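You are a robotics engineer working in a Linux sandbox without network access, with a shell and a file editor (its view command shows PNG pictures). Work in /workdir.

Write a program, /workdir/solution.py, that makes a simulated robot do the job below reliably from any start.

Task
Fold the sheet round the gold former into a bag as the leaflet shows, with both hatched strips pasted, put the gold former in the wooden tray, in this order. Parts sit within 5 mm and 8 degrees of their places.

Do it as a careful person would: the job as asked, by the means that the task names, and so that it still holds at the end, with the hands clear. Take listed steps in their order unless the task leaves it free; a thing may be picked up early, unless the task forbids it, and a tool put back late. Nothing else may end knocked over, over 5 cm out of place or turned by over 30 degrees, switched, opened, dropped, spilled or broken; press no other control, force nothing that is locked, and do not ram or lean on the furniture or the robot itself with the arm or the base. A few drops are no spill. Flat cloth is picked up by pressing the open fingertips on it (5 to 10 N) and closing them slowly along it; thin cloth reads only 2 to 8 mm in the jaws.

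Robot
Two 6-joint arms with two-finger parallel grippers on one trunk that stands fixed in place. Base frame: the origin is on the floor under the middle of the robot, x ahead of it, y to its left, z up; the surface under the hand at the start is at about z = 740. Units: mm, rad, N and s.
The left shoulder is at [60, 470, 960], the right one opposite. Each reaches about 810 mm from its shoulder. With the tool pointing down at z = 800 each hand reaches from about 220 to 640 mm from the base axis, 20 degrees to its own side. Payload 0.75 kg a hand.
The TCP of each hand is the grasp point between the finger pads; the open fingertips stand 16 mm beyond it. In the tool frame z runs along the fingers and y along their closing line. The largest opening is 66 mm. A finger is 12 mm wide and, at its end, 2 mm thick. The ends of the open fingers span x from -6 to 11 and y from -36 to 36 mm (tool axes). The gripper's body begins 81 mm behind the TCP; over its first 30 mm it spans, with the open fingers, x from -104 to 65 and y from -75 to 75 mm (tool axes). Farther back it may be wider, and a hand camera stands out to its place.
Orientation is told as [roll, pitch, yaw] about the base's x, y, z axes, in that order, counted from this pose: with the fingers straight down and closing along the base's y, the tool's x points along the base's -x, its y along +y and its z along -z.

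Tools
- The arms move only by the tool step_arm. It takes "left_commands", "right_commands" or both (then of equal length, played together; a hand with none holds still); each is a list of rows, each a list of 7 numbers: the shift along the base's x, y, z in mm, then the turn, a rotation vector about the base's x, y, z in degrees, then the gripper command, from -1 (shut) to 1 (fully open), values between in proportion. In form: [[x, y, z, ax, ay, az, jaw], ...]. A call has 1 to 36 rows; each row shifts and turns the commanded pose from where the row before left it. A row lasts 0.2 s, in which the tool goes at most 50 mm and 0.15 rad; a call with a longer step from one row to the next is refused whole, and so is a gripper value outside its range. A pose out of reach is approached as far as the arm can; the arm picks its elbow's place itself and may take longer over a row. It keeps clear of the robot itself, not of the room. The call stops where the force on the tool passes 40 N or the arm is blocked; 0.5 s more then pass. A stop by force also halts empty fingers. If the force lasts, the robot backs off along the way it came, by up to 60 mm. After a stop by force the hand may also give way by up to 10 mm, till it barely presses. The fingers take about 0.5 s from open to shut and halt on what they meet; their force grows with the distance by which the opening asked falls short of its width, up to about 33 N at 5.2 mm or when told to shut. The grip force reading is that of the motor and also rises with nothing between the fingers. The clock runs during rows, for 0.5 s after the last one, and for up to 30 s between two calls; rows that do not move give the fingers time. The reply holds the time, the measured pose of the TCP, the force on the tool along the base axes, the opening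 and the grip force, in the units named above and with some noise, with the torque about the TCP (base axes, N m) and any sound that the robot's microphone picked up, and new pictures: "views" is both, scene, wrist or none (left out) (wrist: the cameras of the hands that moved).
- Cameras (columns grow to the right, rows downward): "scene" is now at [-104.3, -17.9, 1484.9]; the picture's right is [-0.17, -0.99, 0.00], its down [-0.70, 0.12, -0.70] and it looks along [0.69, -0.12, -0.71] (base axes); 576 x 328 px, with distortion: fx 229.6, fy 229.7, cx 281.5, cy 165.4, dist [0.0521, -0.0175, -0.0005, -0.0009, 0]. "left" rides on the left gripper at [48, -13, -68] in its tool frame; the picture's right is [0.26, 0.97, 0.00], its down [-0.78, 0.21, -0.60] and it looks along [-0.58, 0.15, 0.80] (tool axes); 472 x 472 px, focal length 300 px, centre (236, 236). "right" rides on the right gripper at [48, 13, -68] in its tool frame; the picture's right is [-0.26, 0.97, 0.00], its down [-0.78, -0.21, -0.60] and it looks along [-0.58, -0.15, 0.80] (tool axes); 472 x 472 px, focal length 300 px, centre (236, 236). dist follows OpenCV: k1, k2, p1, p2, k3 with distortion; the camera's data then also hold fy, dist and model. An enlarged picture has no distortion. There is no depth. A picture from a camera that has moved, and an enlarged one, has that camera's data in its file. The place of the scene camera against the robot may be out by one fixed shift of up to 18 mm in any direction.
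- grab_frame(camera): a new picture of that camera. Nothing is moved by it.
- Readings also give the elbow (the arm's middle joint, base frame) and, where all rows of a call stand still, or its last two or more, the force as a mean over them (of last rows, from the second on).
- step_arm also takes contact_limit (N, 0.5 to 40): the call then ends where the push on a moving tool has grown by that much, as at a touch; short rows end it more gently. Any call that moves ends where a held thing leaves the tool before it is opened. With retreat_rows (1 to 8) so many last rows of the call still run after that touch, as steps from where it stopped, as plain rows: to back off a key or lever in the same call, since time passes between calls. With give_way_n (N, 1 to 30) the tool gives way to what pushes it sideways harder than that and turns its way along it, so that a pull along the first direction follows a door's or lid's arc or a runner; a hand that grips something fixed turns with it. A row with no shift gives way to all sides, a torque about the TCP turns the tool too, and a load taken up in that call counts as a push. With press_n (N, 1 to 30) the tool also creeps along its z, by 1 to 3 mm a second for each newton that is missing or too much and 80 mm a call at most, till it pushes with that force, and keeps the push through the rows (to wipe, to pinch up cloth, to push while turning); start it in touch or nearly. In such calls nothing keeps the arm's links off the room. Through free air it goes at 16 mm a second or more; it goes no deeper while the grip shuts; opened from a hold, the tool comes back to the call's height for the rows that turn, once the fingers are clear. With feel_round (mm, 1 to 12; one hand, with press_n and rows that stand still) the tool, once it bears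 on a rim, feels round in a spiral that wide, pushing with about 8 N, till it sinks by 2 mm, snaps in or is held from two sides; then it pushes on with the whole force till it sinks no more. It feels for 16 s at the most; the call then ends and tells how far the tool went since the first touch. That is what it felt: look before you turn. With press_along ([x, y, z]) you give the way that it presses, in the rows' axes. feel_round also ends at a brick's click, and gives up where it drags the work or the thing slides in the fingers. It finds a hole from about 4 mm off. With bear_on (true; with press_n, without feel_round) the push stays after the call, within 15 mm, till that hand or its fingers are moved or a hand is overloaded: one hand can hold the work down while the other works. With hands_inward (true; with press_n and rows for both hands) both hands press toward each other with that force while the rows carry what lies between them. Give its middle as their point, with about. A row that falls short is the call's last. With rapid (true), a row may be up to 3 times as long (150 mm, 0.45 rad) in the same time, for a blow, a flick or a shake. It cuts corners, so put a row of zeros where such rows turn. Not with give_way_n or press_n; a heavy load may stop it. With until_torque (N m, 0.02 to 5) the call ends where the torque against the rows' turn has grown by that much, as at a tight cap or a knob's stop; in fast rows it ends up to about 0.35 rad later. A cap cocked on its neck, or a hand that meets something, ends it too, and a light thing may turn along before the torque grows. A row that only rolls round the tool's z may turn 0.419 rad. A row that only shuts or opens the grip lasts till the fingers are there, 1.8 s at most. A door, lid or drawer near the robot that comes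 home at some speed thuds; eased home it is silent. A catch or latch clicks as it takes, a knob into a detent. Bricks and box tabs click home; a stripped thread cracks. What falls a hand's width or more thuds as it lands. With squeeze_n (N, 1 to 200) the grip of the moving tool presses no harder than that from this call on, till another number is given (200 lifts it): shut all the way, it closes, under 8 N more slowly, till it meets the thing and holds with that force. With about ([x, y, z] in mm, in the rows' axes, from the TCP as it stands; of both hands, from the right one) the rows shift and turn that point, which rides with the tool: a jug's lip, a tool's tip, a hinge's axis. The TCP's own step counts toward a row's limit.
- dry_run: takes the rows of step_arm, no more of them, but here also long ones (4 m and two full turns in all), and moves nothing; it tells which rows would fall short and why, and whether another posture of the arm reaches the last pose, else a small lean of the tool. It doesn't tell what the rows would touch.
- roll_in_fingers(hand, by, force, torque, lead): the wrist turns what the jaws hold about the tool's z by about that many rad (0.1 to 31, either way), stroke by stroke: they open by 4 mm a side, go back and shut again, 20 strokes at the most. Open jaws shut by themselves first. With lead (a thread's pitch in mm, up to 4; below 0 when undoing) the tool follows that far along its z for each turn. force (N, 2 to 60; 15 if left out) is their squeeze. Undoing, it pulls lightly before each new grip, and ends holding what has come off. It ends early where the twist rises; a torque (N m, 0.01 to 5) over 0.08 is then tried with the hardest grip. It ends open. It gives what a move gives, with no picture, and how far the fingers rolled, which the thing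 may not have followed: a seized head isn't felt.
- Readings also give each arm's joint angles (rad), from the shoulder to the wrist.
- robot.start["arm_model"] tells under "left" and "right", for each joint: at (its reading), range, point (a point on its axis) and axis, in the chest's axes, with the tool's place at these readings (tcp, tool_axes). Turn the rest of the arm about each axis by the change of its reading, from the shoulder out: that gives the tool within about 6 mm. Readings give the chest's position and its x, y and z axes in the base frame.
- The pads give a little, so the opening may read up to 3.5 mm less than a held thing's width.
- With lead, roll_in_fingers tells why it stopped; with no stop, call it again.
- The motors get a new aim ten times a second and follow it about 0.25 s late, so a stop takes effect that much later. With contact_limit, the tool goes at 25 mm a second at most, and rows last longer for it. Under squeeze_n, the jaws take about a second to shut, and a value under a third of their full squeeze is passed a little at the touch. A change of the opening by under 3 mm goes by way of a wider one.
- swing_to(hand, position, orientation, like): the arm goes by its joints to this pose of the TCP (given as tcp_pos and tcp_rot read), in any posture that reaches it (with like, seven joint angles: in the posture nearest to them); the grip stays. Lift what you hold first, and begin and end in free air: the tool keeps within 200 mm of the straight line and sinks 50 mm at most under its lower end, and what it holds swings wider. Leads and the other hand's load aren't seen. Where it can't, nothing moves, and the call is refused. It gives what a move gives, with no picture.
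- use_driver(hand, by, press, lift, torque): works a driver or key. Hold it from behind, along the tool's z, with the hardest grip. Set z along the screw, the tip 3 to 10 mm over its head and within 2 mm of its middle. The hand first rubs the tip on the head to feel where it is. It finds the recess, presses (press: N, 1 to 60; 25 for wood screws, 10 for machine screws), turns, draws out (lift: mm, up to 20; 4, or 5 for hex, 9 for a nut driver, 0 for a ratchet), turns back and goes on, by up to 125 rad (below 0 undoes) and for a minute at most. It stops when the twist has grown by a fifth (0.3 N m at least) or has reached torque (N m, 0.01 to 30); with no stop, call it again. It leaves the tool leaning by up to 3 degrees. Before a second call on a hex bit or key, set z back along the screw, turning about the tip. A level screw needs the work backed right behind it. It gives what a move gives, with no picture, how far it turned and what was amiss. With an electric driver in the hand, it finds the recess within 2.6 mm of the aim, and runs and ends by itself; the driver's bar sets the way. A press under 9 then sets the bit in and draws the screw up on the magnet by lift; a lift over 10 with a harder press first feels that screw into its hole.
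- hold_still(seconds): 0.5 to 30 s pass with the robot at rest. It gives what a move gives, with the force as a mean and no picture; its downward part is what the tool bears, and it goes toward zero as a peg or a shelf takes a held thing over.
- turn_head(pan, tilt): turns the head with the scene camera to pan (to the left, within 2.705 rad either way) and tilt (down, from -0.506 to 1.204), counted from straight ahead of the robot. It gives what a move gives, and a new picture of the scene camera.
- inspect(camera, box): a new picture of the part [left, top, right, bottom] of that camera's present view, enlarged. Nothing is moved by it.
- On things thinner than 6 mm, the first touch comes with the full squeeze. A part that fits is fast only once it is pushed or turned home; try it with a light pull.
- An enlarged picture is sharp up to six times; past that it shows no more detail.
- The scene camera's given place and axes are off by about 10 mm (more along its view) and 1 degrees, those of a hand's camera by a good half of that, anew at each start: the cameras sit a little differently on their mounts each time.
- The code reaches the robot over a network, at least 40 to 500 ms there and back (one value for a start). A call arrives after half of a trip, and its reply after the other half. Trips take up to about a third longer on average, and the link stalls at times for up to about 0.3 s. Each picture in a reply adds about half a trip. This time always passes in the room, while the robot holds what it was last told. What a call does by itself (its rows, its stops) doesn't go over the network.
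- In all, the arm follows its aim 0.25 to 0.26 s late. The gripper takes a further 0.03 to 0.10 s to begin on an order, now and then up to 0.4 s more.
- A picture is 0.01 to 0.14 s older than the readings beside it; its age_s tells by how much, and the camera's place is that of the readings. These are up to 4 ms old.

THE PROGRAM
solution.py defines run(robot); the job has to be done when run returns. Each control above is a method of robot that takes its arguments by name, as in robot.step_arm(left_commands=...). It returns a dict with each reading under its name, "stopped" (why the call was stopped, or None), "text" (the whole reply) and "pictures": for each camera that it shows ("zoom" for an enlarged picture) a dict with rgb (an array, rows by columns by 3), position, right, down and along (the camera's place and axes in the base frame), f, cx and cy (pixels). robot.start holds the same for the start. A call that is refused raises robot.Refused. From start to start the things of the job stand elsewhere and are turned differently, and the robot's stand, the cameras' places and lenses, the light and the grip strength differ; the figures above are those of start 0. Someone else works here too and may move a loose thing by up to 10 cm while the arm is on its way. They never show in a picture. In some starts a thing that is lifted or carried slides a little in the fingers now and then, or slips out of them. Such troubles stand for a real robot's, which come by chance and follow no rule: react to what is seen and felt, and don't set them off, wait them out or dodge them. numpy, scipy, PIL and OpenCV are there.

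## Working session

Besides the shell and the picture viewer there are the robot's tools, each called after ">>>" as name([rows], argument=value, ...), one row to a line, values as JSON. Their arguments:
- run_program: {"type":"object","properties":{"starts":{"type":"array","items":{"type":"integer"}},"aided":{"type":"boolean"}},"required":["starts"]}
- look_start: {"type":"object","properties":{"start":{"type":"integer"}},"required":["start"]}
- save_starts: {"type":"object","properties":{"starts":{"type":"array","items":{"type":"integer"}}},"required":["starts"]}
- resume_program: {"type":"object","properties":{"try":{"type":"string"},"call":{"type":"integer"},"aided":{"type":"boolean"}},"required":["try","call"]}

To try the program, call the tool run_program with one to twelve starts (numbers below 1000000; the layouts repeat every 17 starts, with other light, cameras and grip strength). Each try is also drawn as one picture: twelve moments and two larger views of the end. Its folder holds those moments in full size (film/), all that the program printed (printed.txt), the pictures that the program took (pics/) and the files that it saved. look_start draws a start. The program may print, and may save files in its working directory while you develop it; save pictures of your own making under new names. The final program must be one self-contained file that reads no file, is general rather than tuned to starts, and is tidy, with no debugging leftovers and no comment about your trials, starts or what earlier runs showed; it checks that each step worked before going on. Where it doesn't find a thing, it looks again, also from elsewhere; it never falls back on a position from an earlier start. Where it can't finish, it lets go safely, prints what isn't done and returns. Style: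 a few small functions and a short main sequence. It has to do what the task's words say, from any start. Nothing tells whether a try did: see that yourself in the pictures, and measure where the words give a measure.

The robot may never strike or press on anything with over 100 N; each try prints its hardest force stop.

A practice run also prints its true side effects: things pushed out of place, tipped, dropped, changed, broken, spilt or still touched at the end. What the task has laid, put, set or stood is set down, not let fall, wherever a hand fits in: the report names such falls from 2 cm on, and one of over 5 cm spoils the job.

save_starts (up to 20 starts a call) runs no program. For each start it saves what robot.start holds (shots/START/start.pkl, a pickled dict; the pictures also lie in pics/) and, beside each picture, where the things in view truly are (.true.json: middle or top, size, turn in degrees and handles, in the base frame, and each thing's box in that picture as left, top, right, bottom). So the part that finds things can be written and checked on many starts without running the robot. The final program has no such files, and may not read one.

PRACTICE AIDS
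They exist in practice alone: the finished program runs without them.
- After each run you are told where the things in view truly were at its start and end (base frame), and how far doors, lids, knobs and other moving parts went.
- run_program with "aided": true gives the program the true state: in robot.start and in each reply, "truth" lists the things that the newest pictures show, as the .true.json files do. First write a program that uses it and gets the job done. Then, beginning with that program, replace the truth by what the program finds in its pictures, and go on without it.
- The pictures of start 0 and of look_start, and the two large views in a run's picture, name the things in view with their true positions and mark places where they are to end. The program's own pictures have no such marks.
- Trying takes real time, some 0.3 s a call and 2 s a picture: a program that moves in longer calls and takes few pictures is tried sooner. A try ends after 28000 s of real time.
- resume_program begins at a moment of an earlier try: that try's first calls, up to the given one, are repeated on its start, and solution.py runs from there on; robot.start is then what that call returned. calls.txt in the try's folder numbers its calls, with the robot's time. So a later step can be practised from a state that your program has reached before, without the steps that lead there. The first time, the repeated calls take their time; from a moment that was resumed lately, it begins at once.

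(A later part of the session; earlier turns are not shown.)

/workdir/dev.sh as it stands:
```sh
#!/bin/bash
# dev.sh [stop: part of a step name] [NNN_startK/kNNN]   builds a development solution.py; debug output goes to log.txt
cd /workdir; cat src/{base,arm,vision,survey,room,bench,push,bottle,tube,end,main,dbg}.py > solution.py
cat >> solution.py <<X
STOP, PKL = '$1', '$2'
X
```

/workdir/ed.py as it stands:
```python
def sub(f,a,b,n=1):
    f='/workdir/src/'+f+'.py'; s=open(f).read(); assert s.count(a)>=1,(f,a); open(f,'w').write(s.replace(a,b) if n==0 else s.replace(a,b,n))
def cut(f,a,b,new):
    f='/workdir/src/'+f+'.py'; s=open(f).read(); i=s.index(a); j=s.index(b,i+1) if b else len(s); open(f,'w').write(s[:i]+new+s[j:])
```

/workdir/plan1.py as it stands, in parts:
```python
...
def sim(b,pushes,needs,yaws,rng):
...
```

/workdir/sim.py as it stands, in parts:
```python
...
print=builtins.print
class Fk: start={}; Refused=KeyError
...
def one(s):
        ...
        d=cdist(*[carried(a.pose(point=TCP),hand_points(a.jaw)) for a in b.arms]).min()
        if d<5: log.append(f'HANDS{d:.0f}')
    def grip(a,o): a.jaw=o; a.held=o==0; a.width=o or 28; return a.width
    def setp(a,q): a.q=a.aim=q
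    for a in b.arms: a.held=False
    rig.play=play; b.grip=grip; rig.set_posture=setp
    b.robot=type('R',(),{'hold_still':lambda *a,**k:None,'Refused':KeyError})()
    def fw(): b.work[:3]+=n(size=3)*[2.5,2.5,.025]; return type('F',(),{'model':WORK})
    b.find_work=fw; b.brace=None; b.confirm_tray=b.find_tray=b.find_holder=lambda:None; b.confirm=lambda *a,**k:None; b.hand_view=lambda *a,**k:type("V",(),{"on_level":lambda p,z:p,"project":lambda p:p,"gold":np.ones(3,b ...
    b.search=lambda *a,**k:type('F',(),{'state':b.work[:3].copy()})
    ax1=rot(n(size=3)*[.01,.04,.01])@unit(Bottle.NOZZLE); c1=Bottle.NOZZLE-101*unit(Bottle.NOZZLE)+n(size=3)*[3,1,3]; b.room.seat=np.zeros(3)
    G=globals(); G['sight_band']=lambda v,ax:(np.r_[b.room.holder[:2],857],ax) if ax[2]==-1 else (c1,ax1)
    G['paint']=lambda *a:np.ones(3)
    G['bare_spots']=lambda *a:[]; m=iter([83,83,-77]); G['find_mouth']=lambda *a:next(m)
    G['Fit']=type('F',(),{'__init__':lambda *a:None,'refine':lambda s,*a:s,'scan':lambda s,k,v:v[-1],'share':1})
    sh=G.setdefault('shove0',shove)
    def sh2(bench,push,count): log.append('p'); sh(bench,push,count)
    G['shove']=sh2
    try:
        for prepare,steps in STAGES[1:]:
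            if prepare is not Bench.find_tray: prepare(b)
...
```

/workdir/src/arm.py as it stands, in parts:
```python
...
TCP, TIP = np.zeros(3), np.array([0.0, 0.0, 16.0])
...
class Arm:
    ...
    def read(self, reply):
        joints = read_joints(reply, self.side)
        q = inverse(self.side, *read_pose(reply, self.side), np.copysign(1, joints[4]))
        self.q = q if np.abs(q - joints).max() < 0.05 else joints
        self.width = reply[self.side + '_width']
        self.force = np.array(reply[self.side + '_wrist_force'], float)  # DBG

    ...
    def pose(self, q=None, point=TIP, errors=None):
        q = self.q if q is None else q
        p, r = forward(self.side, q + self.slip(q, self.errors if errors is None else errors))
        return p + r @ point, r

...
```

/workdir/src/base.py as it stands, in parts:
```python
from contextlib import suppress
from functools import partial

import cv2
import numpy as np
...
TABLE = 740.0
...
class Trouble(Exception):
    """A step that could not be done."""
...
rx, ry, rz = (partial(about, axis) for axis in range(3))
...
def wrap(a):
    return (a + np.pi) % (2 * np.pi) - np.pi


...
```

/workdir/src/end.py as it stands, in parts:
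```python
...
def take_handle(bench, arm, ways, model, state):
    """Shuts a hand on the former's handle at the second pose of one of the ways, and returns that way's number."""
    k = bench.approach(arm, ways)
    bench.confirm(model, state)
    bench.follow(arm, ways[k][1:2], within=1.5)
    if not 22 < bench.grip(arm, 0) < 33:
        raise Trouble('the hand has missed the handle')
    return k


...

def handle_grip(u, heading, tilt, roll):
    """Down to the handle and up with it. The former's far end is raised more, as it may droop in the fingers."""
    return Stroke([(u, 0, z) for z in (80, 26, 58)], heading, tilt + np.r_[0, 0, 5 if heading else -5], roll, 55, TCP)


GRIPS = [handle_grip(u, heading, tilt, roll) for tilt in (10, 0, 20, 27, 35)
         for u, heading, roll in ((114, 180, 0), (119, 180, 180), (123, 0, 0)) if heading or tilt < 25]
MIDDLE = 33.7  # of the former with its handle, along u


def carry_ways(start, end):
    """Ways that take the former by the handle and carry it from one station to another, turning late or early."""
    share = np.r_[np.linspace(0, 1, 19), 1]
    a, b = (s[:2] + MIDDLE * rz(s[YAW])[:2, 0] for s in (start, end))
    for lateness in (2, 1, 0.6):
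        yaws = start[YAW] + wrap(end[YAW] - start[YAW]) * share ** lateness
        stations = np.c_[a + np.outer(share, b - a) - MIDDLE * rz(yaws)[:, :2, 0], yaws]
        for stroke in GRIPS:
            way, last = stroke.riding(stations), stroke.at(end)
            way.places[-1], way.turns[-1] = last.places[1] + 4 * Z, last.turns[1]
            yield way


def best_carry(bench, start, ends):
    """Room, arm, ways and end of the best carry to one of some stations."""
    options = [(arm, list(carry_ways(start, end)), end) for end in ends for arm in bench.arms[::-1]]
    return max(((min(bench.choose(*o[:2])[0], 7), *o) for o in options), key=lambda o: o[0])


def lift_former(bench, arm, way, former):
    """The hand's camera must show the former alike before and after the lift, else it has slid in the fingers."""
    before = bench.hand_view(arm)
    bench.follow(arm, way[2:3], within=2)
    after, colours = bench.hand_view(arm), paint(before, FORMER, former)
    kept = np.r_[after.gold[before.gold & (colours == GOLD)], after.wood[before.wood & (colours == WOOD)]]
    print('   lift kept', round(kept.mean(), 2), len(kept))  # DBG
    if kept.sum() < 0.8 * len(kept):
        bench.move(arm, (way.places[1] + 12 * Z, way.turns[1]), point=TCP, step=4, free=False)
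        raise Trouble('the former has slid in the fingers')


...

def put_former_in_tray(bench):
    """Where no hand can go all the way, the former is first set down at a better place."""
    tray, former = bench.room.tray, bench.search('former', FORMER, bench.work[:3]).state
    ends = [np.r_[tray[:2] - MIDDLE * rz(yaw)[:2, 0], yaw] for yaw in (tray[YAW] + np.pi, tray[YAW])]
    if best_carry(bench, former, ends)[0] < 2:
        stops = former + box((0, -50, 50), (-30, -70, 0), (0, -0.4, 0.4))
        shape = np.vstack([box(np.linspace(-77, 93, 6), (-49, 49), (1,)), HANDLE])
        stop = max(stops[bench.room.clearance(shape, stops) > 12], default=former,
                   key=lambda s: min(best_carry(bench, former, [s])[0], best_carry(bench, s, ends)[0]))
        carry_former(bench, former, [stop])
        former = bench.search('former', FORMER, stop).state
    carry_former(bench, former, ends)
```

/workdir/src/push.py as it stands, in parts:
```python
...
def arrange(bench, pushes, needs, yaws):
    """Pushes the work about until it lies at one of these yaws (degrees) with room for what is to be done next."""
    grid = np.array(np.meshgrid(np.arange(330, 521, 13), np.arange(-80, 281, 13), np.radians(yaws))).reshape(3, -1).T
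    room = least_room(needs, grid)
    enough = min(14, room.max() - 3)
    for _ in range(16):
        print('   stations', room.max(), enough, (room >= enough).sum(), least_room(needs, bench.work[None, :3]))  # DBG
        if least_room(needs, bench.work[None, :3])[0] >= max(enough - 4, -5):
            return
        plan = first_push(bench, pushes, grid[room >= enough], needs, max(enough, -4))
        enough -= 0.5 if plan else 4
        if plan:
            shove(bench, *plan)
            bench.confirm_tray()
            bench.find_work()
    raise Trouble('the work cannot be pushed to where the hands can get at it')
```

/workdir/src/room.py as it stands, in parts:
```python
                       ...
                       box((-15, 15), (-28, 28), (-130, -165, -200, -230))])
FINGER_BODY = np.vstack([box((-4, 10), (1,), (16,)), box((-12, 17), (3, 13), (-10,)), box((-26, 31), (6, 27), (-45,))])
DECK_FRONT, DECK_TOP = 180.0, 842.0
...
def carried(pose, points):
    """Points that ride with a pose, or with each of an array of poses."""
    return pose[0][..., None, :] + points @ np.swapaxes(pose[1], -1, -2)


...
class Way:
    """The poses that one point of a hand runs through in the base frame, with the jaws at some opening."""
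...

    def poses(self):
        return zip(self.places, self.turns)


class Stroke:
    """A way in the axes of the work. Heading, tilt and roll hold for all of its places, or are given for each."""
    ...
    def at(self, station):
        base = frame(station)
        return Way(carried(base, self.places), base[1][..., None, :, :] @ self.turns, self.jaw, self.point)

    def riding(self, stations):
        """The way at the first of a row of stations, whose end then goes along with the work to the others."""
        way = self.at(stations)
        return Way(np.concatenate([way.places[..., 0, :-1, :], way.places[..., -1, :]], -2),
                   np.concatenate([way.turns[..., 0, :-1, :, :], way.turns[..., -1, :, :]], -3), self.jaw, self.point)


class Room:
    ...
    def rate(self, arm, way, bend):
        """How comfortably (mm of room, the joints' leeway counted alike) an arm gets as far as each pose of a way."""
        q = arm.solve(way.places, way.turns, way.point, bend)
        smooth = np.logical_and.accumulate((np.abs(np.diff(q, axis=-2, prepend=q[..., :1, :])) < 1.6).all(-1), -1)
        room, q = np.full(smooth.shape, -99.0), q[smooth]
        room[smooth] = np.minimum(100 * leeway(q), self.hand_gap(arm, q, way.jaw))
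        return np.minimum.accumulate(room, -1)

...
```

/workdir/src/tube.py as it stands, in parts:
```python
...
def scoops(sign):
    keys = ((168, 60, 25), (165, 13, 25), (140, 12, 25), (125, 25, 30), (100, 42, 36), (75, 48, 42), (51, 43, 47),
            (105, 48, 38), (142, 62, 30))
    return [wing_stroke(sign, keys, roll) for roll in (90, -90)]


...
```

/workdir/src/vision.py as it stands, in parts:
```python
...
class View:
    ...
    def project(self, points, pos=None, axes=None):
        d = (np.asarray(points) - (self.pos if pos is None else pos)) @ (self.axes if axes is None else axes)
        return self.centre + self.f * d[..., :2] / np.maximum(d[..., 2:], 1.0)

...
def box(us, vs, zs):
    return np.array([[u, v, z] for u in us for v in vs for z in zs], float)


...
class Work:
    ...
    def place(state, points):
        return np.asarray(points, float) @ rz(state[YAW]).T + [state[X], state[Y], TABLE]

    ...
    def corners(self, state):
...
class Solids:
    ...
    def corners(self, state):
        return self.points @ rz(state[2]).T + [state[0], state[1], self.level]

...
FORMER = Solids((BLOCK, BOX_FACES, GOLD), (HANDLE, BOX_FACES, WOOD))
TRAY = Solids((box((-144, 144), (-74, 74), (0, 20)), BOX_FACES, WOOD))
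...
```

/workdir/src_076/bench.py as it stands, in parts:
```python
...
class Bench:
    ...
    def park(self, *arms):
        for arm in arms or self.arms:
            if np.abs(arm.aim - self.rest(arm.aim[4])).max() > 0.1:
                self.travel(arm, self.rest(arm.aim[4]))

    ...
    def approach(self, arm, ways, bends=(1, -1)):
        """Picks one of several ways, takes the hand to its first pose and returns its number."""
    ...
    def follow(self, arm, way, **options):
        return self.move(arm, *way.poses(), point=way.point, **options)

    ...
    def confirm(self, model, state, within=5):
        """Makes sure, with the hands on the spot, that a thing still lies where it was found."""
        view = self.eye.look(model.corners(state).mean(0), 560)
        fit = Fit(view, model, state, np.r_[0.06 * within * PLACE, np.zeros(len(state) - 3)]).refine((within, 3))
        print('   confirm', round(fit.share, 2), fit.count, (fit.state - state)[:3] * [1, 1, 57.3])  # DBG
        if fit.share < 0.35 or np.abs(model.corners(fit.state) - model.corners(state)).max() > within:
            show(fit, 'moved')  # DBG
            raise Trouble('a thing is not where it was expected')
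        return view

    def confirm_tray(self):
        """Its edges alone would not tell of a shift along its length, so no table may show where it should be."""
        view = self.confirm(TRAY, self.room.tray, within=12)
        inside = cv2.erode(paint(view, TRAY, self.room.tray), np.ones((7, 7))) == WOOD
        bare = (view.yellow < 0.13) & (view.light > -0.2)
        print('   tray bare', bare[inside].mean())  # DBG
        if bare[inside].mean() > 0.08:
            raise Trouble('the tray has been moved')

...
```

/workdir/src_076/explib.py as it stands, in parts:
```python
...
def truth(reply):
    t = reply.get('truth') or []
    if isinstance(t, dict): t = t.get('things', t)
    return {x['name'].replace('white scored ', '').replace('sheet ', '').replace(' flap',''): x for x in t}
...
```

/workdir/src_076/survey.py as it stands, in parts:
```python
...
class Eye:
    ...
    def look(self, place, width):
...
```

```bash
cd /workdir && cat > t.py <<'E'
from ed import *
cut('end','def handle_grip(','def put_former_in_tray','''def handle_grip(u, heading, tilt, roll):
    """Down to the handle and up with it. The former's far end is raised more, as it may droop in the fingers."""
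    return Stroke([(u, 0, z) for z in (80, 34, 68)], heading, tilt + np.r_[0, 0, 5 if heading else -5], roll, 55, TCP)


GRIPS = [handle_grip(u, heading, tilt, roll) for tilt in (10, 20, 0, 27, 35)
         for u, heading, roll in ((110, 180, 0), (115, 180, 180), (120, 0, 0)) if heading or tilt < 25]
MIDDLE = 33.7  # of the former with its handle, along u
PAD = np.array([3.0, 0, 6])  # what is held turns about this point of the tool
EXTRA_HEIGHTS = np.array([0, 40, 80, 120])


def carry_ways(start, end):
    """Ways that take the former by the handle and carry it from one station to another, turning late or early."""
    share = np.r_[np.linspace(0, 1, 19), 1]
    a, b = (s[:2] + MIDDLE * rz(s[YAW])[:2, 0] for s in (start, end))
    for lateness in (2, 1, 0.6):
        yaws = start[YAW] + wrap(end[YAW] - start[YAW]) * share ** lateness
        stations = np.c_[a + np.outer(share, b - a) - MIDDLE * rz(yaws)[:, :2, 0], yaws]
        for stroke in GRIPS:
            way, last = stroke.riding(stations), stroke.at(end)
            way.places[-1], way.turns[-1] = last.places[1] + 4 * Z, last.turns[1]
            yield way


def best_carry(bench, start, ends):
    """Merit, arm, way and end of the best carry to one of some stations: it has room, and can be taken higher."""
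    def merit(arm, way):
        room = bench.room.rate(arm, way + EXTRA_HEIGHTS[:, None, None] * Z, 1)[:, -1]
        return min(room[0], 5) + 0.5 * np.sum(room[1:] > 0)
    options = [(arm, way, end) for end in ends for way in carry_ways(start, end) for arm in bench.arms[::-1]]
    return max(((merit(*o[:2]), *o) for o in options), key=lambda o: o[0])


def headroom(bench, arm, block):
    """How far the former, whose corners lay so in the tool's axes when it was gripped, now hangs above the table."""
    def support(slide, droop):
        image, pixels = np.zeros(view.light.shape, np.uint8), view.project(carried((p - slide * Z, r @ ry(droop)), block))
        cv2.fillConvexPoly(image, cv2.convexHull(np.round(pixels).astype(np.int32)), 1)
        return votes[image > 0].sum() - 8 * slide - 600 * abs(droop)
    p, r = arm.pose(point=PAD)
    view = bench.eye.look(p + r @ block.mean(0), 640)
    votes = np.where(view.gold, 1, np.where(view.dark, 0, -1))
    slide, droop = max(product(range(0, 25, 4), np.radians(np.arange(-54, 55, 1.5))), key=lambda o: support(*o))
    t = bench.robot.truth.get('gold former'); print('   hang', slide, round(droop * 57.3), round(support(slide, droop)), round(carried((p - slide * Z, r @ ry(droop)), block)[:, 2].min() - TABLE), t and (t['tilt'], t['foot_top_z'][0] - 740), p); np.savez_compressed(f'v{bench.robot.n}_hang.npz', rgb=view.rgb, position=view.pos, right=view.axes[:, 0], down=view.axes[:, 1], along=view.axes[:, 2], f=view.f, cx=view.centre[0] + .5, cy=view.centre[1] + .5, state=np.vstack([p, r, block]))  # DBG
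    if arm.width < 20 or slide > 12:
        raise Trouble('the former has slipped in the fingers')
    return carried((p - slide * Z, r @ ry(droop)), block)[:, 2].min() - TABLE


def carry_former(bench, former, ends):
    """Carries the former in short legs, and the higher the more it droops. On trouble it goes back to its place."""
    _, arm, way, end = best_carry(bench, former, ends)
    take_handle(bench, arm, [way], FORMER, former)
    p, r = arm.pose(point=PAD)
    block, passed, extra = (FORMER.corners(bench.confirm(FORMER, former, within=16).state)[:8] - p) @ r, 3, 0
    try:
        for stop in range(3, len(way.places), 3):
            bench.follow(arm, way[passed - 1:stop] + extra * Z, step=12)
            passed = stop
            while (lack := 30 - headroom(bench, arm, block)) > 0 and extra < EXTRA_HEIGHTS[-1]:
                bench.follow(arm, way[stop - 1:stop] + (extra + lack + 8) * Z)
                extra += lack + 8
        bench.confirm_tray()
    except Trouble:
        bench.follow(arm, way[passed - 1:1:-1] + extra * Z, free=False)
        bench.follow(arm, way[1:2] + 8 * Z, step=4, free=False)
        raise
    bench.follow(arm, way[-1:], step=4, free=False)
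    bench.grip(arm, 50)
    bench.park()
    bench.confirm(FORMER, end, within=18)


''')
sub('end',"if best_carry(bench, former, ends)[0] < 2:","if best_carry(bench, former, ends)[0] < 3:")
sub('end','''    """Shuts a hand on the former's handle at the second pose of one of the ways, and returns that way's number."""
    k = bench.approach(arm, ways)
    bench.confirm(model, state)
    bench.follow(arm, ways[k][1:2], within=1.5)
''','''    """Shuts a hand on the former's handle at the second pose of one of the ways."""
    way = ways[bench.approach(arm, ways)]
    bench.confirm(model, state)
    bench.follow(arm, way[1:2], within=1.5)
''')
sub('end',"""missed the handle')
    return k
""","""missed the handle')
""")
sub('room','''    def poses(self):''','''    def __add__(self, shift):
        return Way(self.places + shift, self.turns, self.jaw, self.point)

    def poses(self):''')
sub('bench',"""expected')
        return view
""","""expected')
        return fit
""")
sub('bench',"view = self.confirm(TRAY, self.room.tray, within=12)\n","view = self.confirm(TRAY, self.room.tray, within=12).view\n")
sub('base','from functools import partial\n','from functools import partial\nfrom itertools import product\n')
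sub('room','''FINGER_BODY = np.vstack([box((-4, 10), (1,), (16,)), box((-12, 17), (3, 13), (-10,)), box((-26, 31), (6, 27), (-45,))])''','''FINGER_BODY = np.vstack([box((-4, 10), (1,), (16,)), box((-7, 12), (5,), (7,)), box((-9, 15), (9,), (-1,)),
                         box((-12, 17), (3, 13), (-10,)), box((-26, 31), (6, 27), (-45,))])''')
s=open('sim.py').read()
s=s.replace("b.confirm=lambda *a,**k:None","b.confirm=lambda m,s,**k:type('F',(),{'state':s})").replace("    G['paint']=","""    G['headroom']=lambda b,a,blk:a.pose(point=TCP)[0][2]-774; bc=G.setdefault('bc0',best_carry)
    def bc2(*a):
        r=bc(*a)
        if len(a[2])>1 and 'm' not in ''.join(log): log.append(f'm{r[0]:.1f}')
        return r
    G['best_carry']=bc2
    G['paint']=""")
open('sim.py','w').write(s)
E
python t.py; cat > sims.sh <<'E'
#!/bin/bash
cd /workdir; a=(); b=(); i=0; for s in "$@"; do if ((i++%2)); then a+=($s); else b+=($s); fi; done
OMP_NUM_THREADS=1 python sim.py ${a[@]} > /tmp/sim0.txt 2>&1 & OMP_NUM_THREADS=1 python sim.py ${b[@]} > /tmp/sim1.txt 2>&1; wait; sort /tmp/sim?.txt | cut -c1-170
E
chmod +x sims.sh; rm sim?.txt; ./sims.sh $(seq 340 356) 361 378 395 412 368 385 402 370 373
```

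```text
340 0 ok p[353 153   5]pp[373 101 -81][373 101 -81]m6.5 gap 16  471s
341 1 ok pp[368 132 -10]pp[416 124 -82][416 124 -82]m6.5 gap 10  503s
342 2 ok p[ 459   13 -197]pp[379 -10 -95][379 -10 -95]m6.5 gap 16  473s
343 3 ok pp[ 377   76 -160]pp[376  42 -95][376  42 -95]m6.5 gap 15  495s
344 4 ok p[356 181   9]ppp[371 142 -73][371 142 -73]m6.5 gap -6 left:fold_flaps/<genexpr>/<genexpr>/fold_flap/follow/move 500s
345 5 ok pp[382  74 -14]pp[456  83 -89][456  83 -89]m6.5 gap 16  504s
346 6 ok pp[332 158  -5]pp[421 168 -93][421 168 -93]m6.5 gap 7  510s
347 7 ok pp[401 120  -7]pp[422  89 -77][422  89 -77]m6.5 gap 16  491s
348 8 ok p[ 409  149 -190]pp[ 372  114 -103][ 372  114 -103]m6.5 gap 6  473s
349 9 ok p[ 348   32 -166]ppp[385   8 -72][385   8 -72]m6.5 gap 15  489s
350 10 ok pp[ 474   88 -196]ppp[440 103 -75][440 103 -75]m6.0 gap 5  516s
351 11 ok p[327 163  11]ppppp[ 349  131 -103][ 349  131 -103]m6.5 gap -3 left:close_bottom/fold_flaps/<genexpr>/<genexpr>/fold_flap/follow/move 545s
352 12 ok pp[ 395   63 -195]ppp[373  29 -86][373  29 -86]m6.5 gap 16  508s
353 13 ok ppp[ 372  216 -185]pp[449 199 -94][449 199 -94]m6.5 gap 2 right:raise_wings/together 517s
354 14 ok p[416 126 165]pp[ 365   97 -101][ 365   97 -101]m6.5 gap 16  476s
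355 15 ok pp[400  91  17]pp[452  73 -74][452  73 -74]m6.5 gap 7  505s
356 16 ok pppp[334 146 174]ppp[ 365  106 -104][ 365  106 -104]m6.5 gap 8  564s
361 4 ok [345 170  -6]pppp[407 142 -77][407 142 -77]m6.5 gap 2 right:raise_wings/together 500s
368 11 ok pppp[327 168  13]ppppppp[ 354  125 -112][ 354  125 -112]m6.5 gap 7  649s
370 13 ok pp[ 331  203 -181]pppp[425 198 -94][425 198 -94]m6.5 gap -2 right:raise_wings/together 538s
373 16 ok pppp[383 158  -6]pp[392 121 -74][392 121 -74]m6.5 gap 7  538s
378 4 ok p[352 173   8]pp[371 131 -67][371 131 -67]m6.5 gap 4  476s
385 11 ok p[334 163  15]pppp[ 365  128 -109][ 365  128 -109]m6.5 gap 3 left:close_bottom/fold_flaps/<genexpr>/<genexpr>/fold_flap/follow/move 539s
395 4 ok p[351 169   9]ppp[412 152 -73][412 152 -73]m1.7 gap -1 left:fold_flaps/<genexpr>/<genexpr>/fold_flap/follow/move 532s
402 11 ok p[336 166  17]ppppp[ 346  136 -106][ 346  136 -106]m6.5 gap 4  548s
412 4 ok pp[328 180   4]ppp[410 144 -73][410 144 -73]m5.0 gap 0 left:fold_flaps/<genexpr>/<genexpr>/fold_flap/follow/move 524s
```

```bash
cd /workdir && cat > t.py <<'E'
from ed import *
sub('tube','(165, 13, 25)','(165, 16, 25)')
sub('push',">= max(enough - 4, -5):",">= max(min(enough - 1, 10), -5):")
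E
python t.py; ./sims.sh 344 361 378 395 412 429 446 463 351 368 385 402 353 370 387 356 373 390; ./dev.sh '' 078_start205/k323
```

```text
344 4 ok pp[347 178   3]pppppp[373 134 -66][373 134 -66]m6.0 gap 5  571s
351 11 ok p[327 163  11]pppppp[ 360  130 -108][ 360  130 -108]m6.5 gap 7  569s
353 13 ok pppp[ 380  219 -191]ppp[410 198 -95][410 198 -95]m6.5 gap 6  572s
356 16 ok pppp[334 146 174]ppp[ 365  106 -104][ 365  106 -104]m6.5 gap 8  564s
361 4 ok p[345 181   7]ppp[339 147 -89][339 147 -89]m6.5 gap -0 left:close_bottom/fold_flaps/<genexpr>/<genexpr>/fold_flap/follow/move 491s
368 11 ok pppppp[333 169  12]ppppp[ 358  121 -112][ 358  121 -112]m6.5 gap 6  646s
370 13 ok pp[ 344  232 -181]pp[412 200 -94][412 200 -94]m6.5 gap 8  509s
373 16 ok pppp[388 142  -6]ppp[378 127 -73][378 127 -73]m6.5 gap 11  556s
378 4 ok pp[350 181   6]pp[365 137 -67][365 137 -67]m6.5 gap 2 left:fold_flaps/<genexpr>/<genexpr>/fold_flap/follow/move 493s
385 11 ok p[334 163  15]pppp[ 365  128 -109][ 365  128 -109]m6.5 gap 3 left:close_bottom/fold_flaps/<genexpr>/<genexpr>/fold_flap/follow/move 538s
387 13 ok ppp[ 336  236 -183]pppp[441 195 -95][441 195 -95]m6.5 gap 6  559s
390 16 ok pppp[350 145 183]pp[333  97 -92][333  97 -92]m6.5 gap 9  528s
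395 4 ok p[351 169   9]pppppp[358 143 -96][358 143 -96]m6.5 gap 3 left:fold_flaps/<genexpr>/<genexpr>/fold_flap/follow/move 561s
402 11 ok p[336 166  17]pppppp[ 363  132 -107][ 363  132 -107]m6.5 gap 4  568s
412 4 ok p[349 182   6]ppp[406 153 -75][406 153 -75]m6.0 gap 0 left:fold_flaps/<genexpr>/<genexpr>/fold_flap/follow/move 497s
429 4 FAIL no room for the right hand put_former_in_tray/carry_former/take_handle/approach p[344 177   4]ppppp[414 151 -71][414 151 -71]m-98.5 gap -1 left:fold_flaps/<gen
446 4 ok p[343 182   9]pp[393 165 -75][393 165 -75]m6.0 gap -7 left:close_bottom/fold_flaps/<genexpr>/<genexpr>/fold_flap/follow/move 482s
463 4 ok p[346 178  -3]ppp[347 143 -77][347 143 -77]m6.5 gap -0 left:fold_flaps/<genexpr>/<genexpr>/fold_flap/follow/move 489s
```

>>> resume_program(try="078_start205", call=323, aided=true)

```text
start 205: the program ran to its end; ended at 883 s after 58 calls; force stops 0; side effects: none; picture: runs/082_start205/film.png
truly, at the start (base frame, mm): white scored sheet middle [397.0, 165.0, 740.0], turned -63.0 degrees; gold former middle [427.0, 180.0, 765.0], turned -63.0 degrees; tray top [438.0, -116.0, 745.0], turned -68.0 degrees; paste bottle middle [430.0, 430.0, 821.0], turned -90.0 degrees; white scored sheet left back flap middle [340.0, 279.0, 760.0], turned to 6.4 degrees (shut 90.0, open 0.0); white scored sheet left side flap middle [364.0, 232.0, 745.0], turned to 11.4 degrees (shut 90.0, open 0.0); white scored sheet left point flap middle [254.0, 234.0, 759.0], turned to -0.0 degrees (shut 90.0, open 0.0); white scored sheet left tuck flap middle [281.0, 190.0, 745.0], turned to -0.0 degrees (shut 90.0, open 0.0); white scored sheet right point flap middle [369.0, 8.0, 759.0], turned to -0.0 degrees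 (shut 90.0, open 0.0); white scored sheet bottom flap middle [305.0, 118.0, 748.0], turned to 19.9 degrees (shut 90.0, open 0.0); white scored sheet right side flap middle [432.0, 98.0, 746.0], turned to 11.4 degrees (shut 90.0, open 0.0); white scored sheet right tuck flap middle [349.0, 56.0, 746.0], turned to -0.0 degrees (shut 90.0, open 0.0); wooden tray middle [438.0, -116.0, 750.0], turned -68.0 degrees; white scored sheet right back flap middle [456.0, 50.0, 760.0], turned to 6.4 degrees (shut 90.0, open 0.0); leaflet middle [738.0, 136.0, 873.0], turned -89.0 degrees
truly, at the end (base frame, mm): white scored sheet middle [341.0, 283.0, 740.0], turned -176.0 degrees; gold former middle [438.0, -115.0, 769.0], turned 112.0 degrees; paste bottle middle [430.0, 431.0, 821.0], turned -89.0 degrees; white scored sheet left back flap middle [360.0, 284.0, 790.0], turned to 89.9 degrees (shut 90.0, open 0.0); white scored sheet right back flap middle [322.0, 281.0, 791.0], turned to 90.1 degrees (shut 90.0, open 0.0); white scored sheet left side flap middle [390.0, 285.0, 766.0], turned to 90.9 degrees (shut 90.0, open 0.0); white scored sheet right side flap middle [291.0, 279.0, 766.0], turned to 90.8 degrees (shut 90.0, open 0.0)
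truly, parts that move: white scored sheet left back flap turns from 90 (shut) to 0 (open) degrees: 6.4 at the start, 6.4 to 89.9 on the way, 89.9 at the end; white scored sheet left side flap turns from 90 (shut) to 0 (open) degrees: 11.4 at the start, 11.4 to 90.9 on the way, 90.9 at the end; white scored sheet left point flap turns from 90 (shut) to 0 (open) degrees: -0 at the start, -0 to -0 on the way, -0 at the end; white scored sheet left tuck flap turns from 90 (shut) to 0 (open) degrees: -0 at the start, -0 to -0 on the way, -0 at the end; white scored sheet right point flap turns from 90 (shut) to 0 (open) degrees: -0 at the start, -0 to -0 on the way, -0 at the end; white scored sheet bottom flap turns from 90 (shut) to 0 (open) degrees: 19.9 at the start, 19.9 to 19.9 on the way, 19.9 at the end; white scored sheet right side flap turns from 90 (shut) to 0 (open) degrees: 11.4 at the start, 11.4 to 90.8 on the way, 90.8 at the end; white scored sheet right tuck flap turns from 90 (shut) to 0 (open) degrees: -0 at the start, -0 to -0 on the way, -0 at the end
Trouble while putting the former in the tray: a thing is not where it was expected
The bag is done
```

```bash
cd /workdir && cut -c1-150 runs/082_start205/log.txt
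```

```text
   search tray 0.96 [ 432.2 -119.4   20. ] fit 0.99 111 [ 432.6 -117.8   21.3]
== find_tray t=794 91 90 91 90 ? ? ? ? ? | sheet [-179.6   -2.9    0. ] 1 t0 | former [-2.7  3.1 -1. ] 1 t0   (330)
   search former 0.93 [351.1 103.3 -85. ] fit 1.0 105 [352.5 104.8 -86.6]
   confirm 0.0 0 [-0. -0.  0.]
Trouble while putting the former in the tray: a thing is not where it was expected
Traceback (most recent call last):
  File "solution.py", line 1864, in carry_out
    steps[left[0]](bench)
    ~~~~~~~~~~~~~~^^^^^^^
  File "solution.py", line 1806, in put_former_in_tray
    carry_former(bench, former, ends)
    ~~~~~~~~~~~~^^^^^^^^^^^^^^^^^^^^^
  File "solution.py", line 1774, in carry_former
    take_handle(bench, arm, [way], FORMER, former)
    ~~~~~~~~~~~^^^^^^^^^^^^^^^^^^^^^^^^^^^^^^^^^^^
  File "solution.py", line 1585, in take_handle
    bench.confirm(model, state)
    ~~~~~~~~~~~~~^^^^^^^^^^^^^^
  File "solution.py", line 1055, in confirm
    raise Trouble('a thing is not where it was expected')
<run_path>.Trouble: a thing is not where it was expected

TROUBLE t=805 91 90 91 90 ? ? ? ? ? | sheet [-179.6   -2.9    0. ] 1 t0 | former [-10.7 -35.5  -1. ] 1 t0   (336)
   search tray 0.96 [ 432.  -119.3   20. ] fit 0.98 115 [ 432.6 -117.9   21.3]
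== find_tray t=815 91 90 91 90 ? ? ? ? ? | sheet [-179.6   -2.9    0. ] 1 t0 | former [-10.7 -35.5  -1. ] 1 t0   (342)
   search former 0.93 [312.  109.6 -85. ] fit 1.0 103 [313.  111.2 -86.5]
   confirm 0.99 94 [ 0.3  0.5 -0.3]
   confirm 0.98 79 [ 0.6  0.8 -0.7]
   hang 8 8 13980 14 (4, 16.0) [318.6   0.3 798.3]
   hang 4 12 13096 27 (9, 26.0) [318.9  -2.  823.7]
   hang 4 14 12674 36 (10, 34.0) [318.5  -0.3 835.9]
   hang 4 15 12894 34 (10, 38.0) [337.3 -31.  837.9]
   hang 4 18 12937 23 (14, 24.0) [348.  -65.5 836.5]
   hang 4 20 12649 31 (15, 32.0) [346.9 -66.2 849.5]
   hang 4 20 12676 34 (15, 35.0) [355.1 -94.4 851.9]
   hang 4 21 12381 29 (16, 31.0) [ 357.  -120.8  851.7]
   hang 4 21 12220 38 (16, 40.0) [ 357.  -121.7  860.7]
   hang 4 21 10434 37 (17, 38.0) [ 357.1 -139.3  860. ]
   hang 0 23 5115 34 (17, 36.0) [ 359.6 -145.9  858. ]
   confirm 0.74 67 [ 0.6 -0.5 -0.4]
   tray bare 0.0
   confirm 0.62 55 [2.2 0.5 0.1]
== putting the former in the tray t=877 91 90 91 90 ? ? ? ? ? | sheet [-179.6   -2.9    0. ] 1 t0 | former [189.2  73.2   4. ] -71 t0   (378)
The bag is done
```

```bash
cd /workdir; ls; wc -l src/*.py; cat dev.sh final.sh sims.sh
```

```text
__pycache__
br.sh
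bt.py
cal1.py
cal2.py
cal3.py
calfit.pkl
dev.sh
e.py
ed.py
exp
final.sh
fl.sh
fr.py
geo.py
geo2.py
lay.py
lib.py
m.png
m2.png
mk.sh
mont.py
off.py
p1.txt
p2.txt
p3.txt
pics
plan0.py
plan1.py
runs
shots
show.py
sim.py
sims.sh
solution.py
src
src_057
src_061
src_062
src_070
src_076
src_old
start0
t.py
unused.py
   170 src/arm.py
   113 src/base.py
   201 src/bench.py
   215 src/bottle.py
    81 src/dbg.py
   261 src/end.py
    70 src/explib.py
     5 src/head.py
    87 src/main.py
   123 src/push.py
   126 src/room.py
   125 src/survey.py
   101 src/tube.py
   371 src/vision.py
  2049 total
#!/bin/bash
# dev.sh [stop: part of a step name] [NNN_startK/kNNN]   builds a development solution.py; debug output goes to log.txt
cd /workdir; cat src/{base,arm,vision,survey,room,bench,push,bottle,tube,end,main,dbg}.py > solution.py
cat >> solution.py <<X
STOP, PKL = '$1', '$2'
X
#!/bin/bash
# builds the tidy single file
cd /workdir; cat src/{head,base,arm,vision,survey,room,bench,push,bottle,tube,end,main}.py | grep -v '# DBG' > ${1:-solution.py}
python -m py_compile ${1:-solution.py} && wc -l ${1:-solution.py}
#!/bin/bash
cd /workdir; a=(); b=(); i=0; for s in "$@"; do if ((i++%2)); then a+=($s); else b+=($s); fi; done
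OMP_NUM_THREADS=1 python sim.py ${a[@]} > /tmp/sim0.txt 2>&1 & OMP_NUM_THREADS=1 python sim.py ${b[@]} > /tmp/sim1.txt 2>&1; wait; sort /tmp/sim?.txt | cut -c1-170
```

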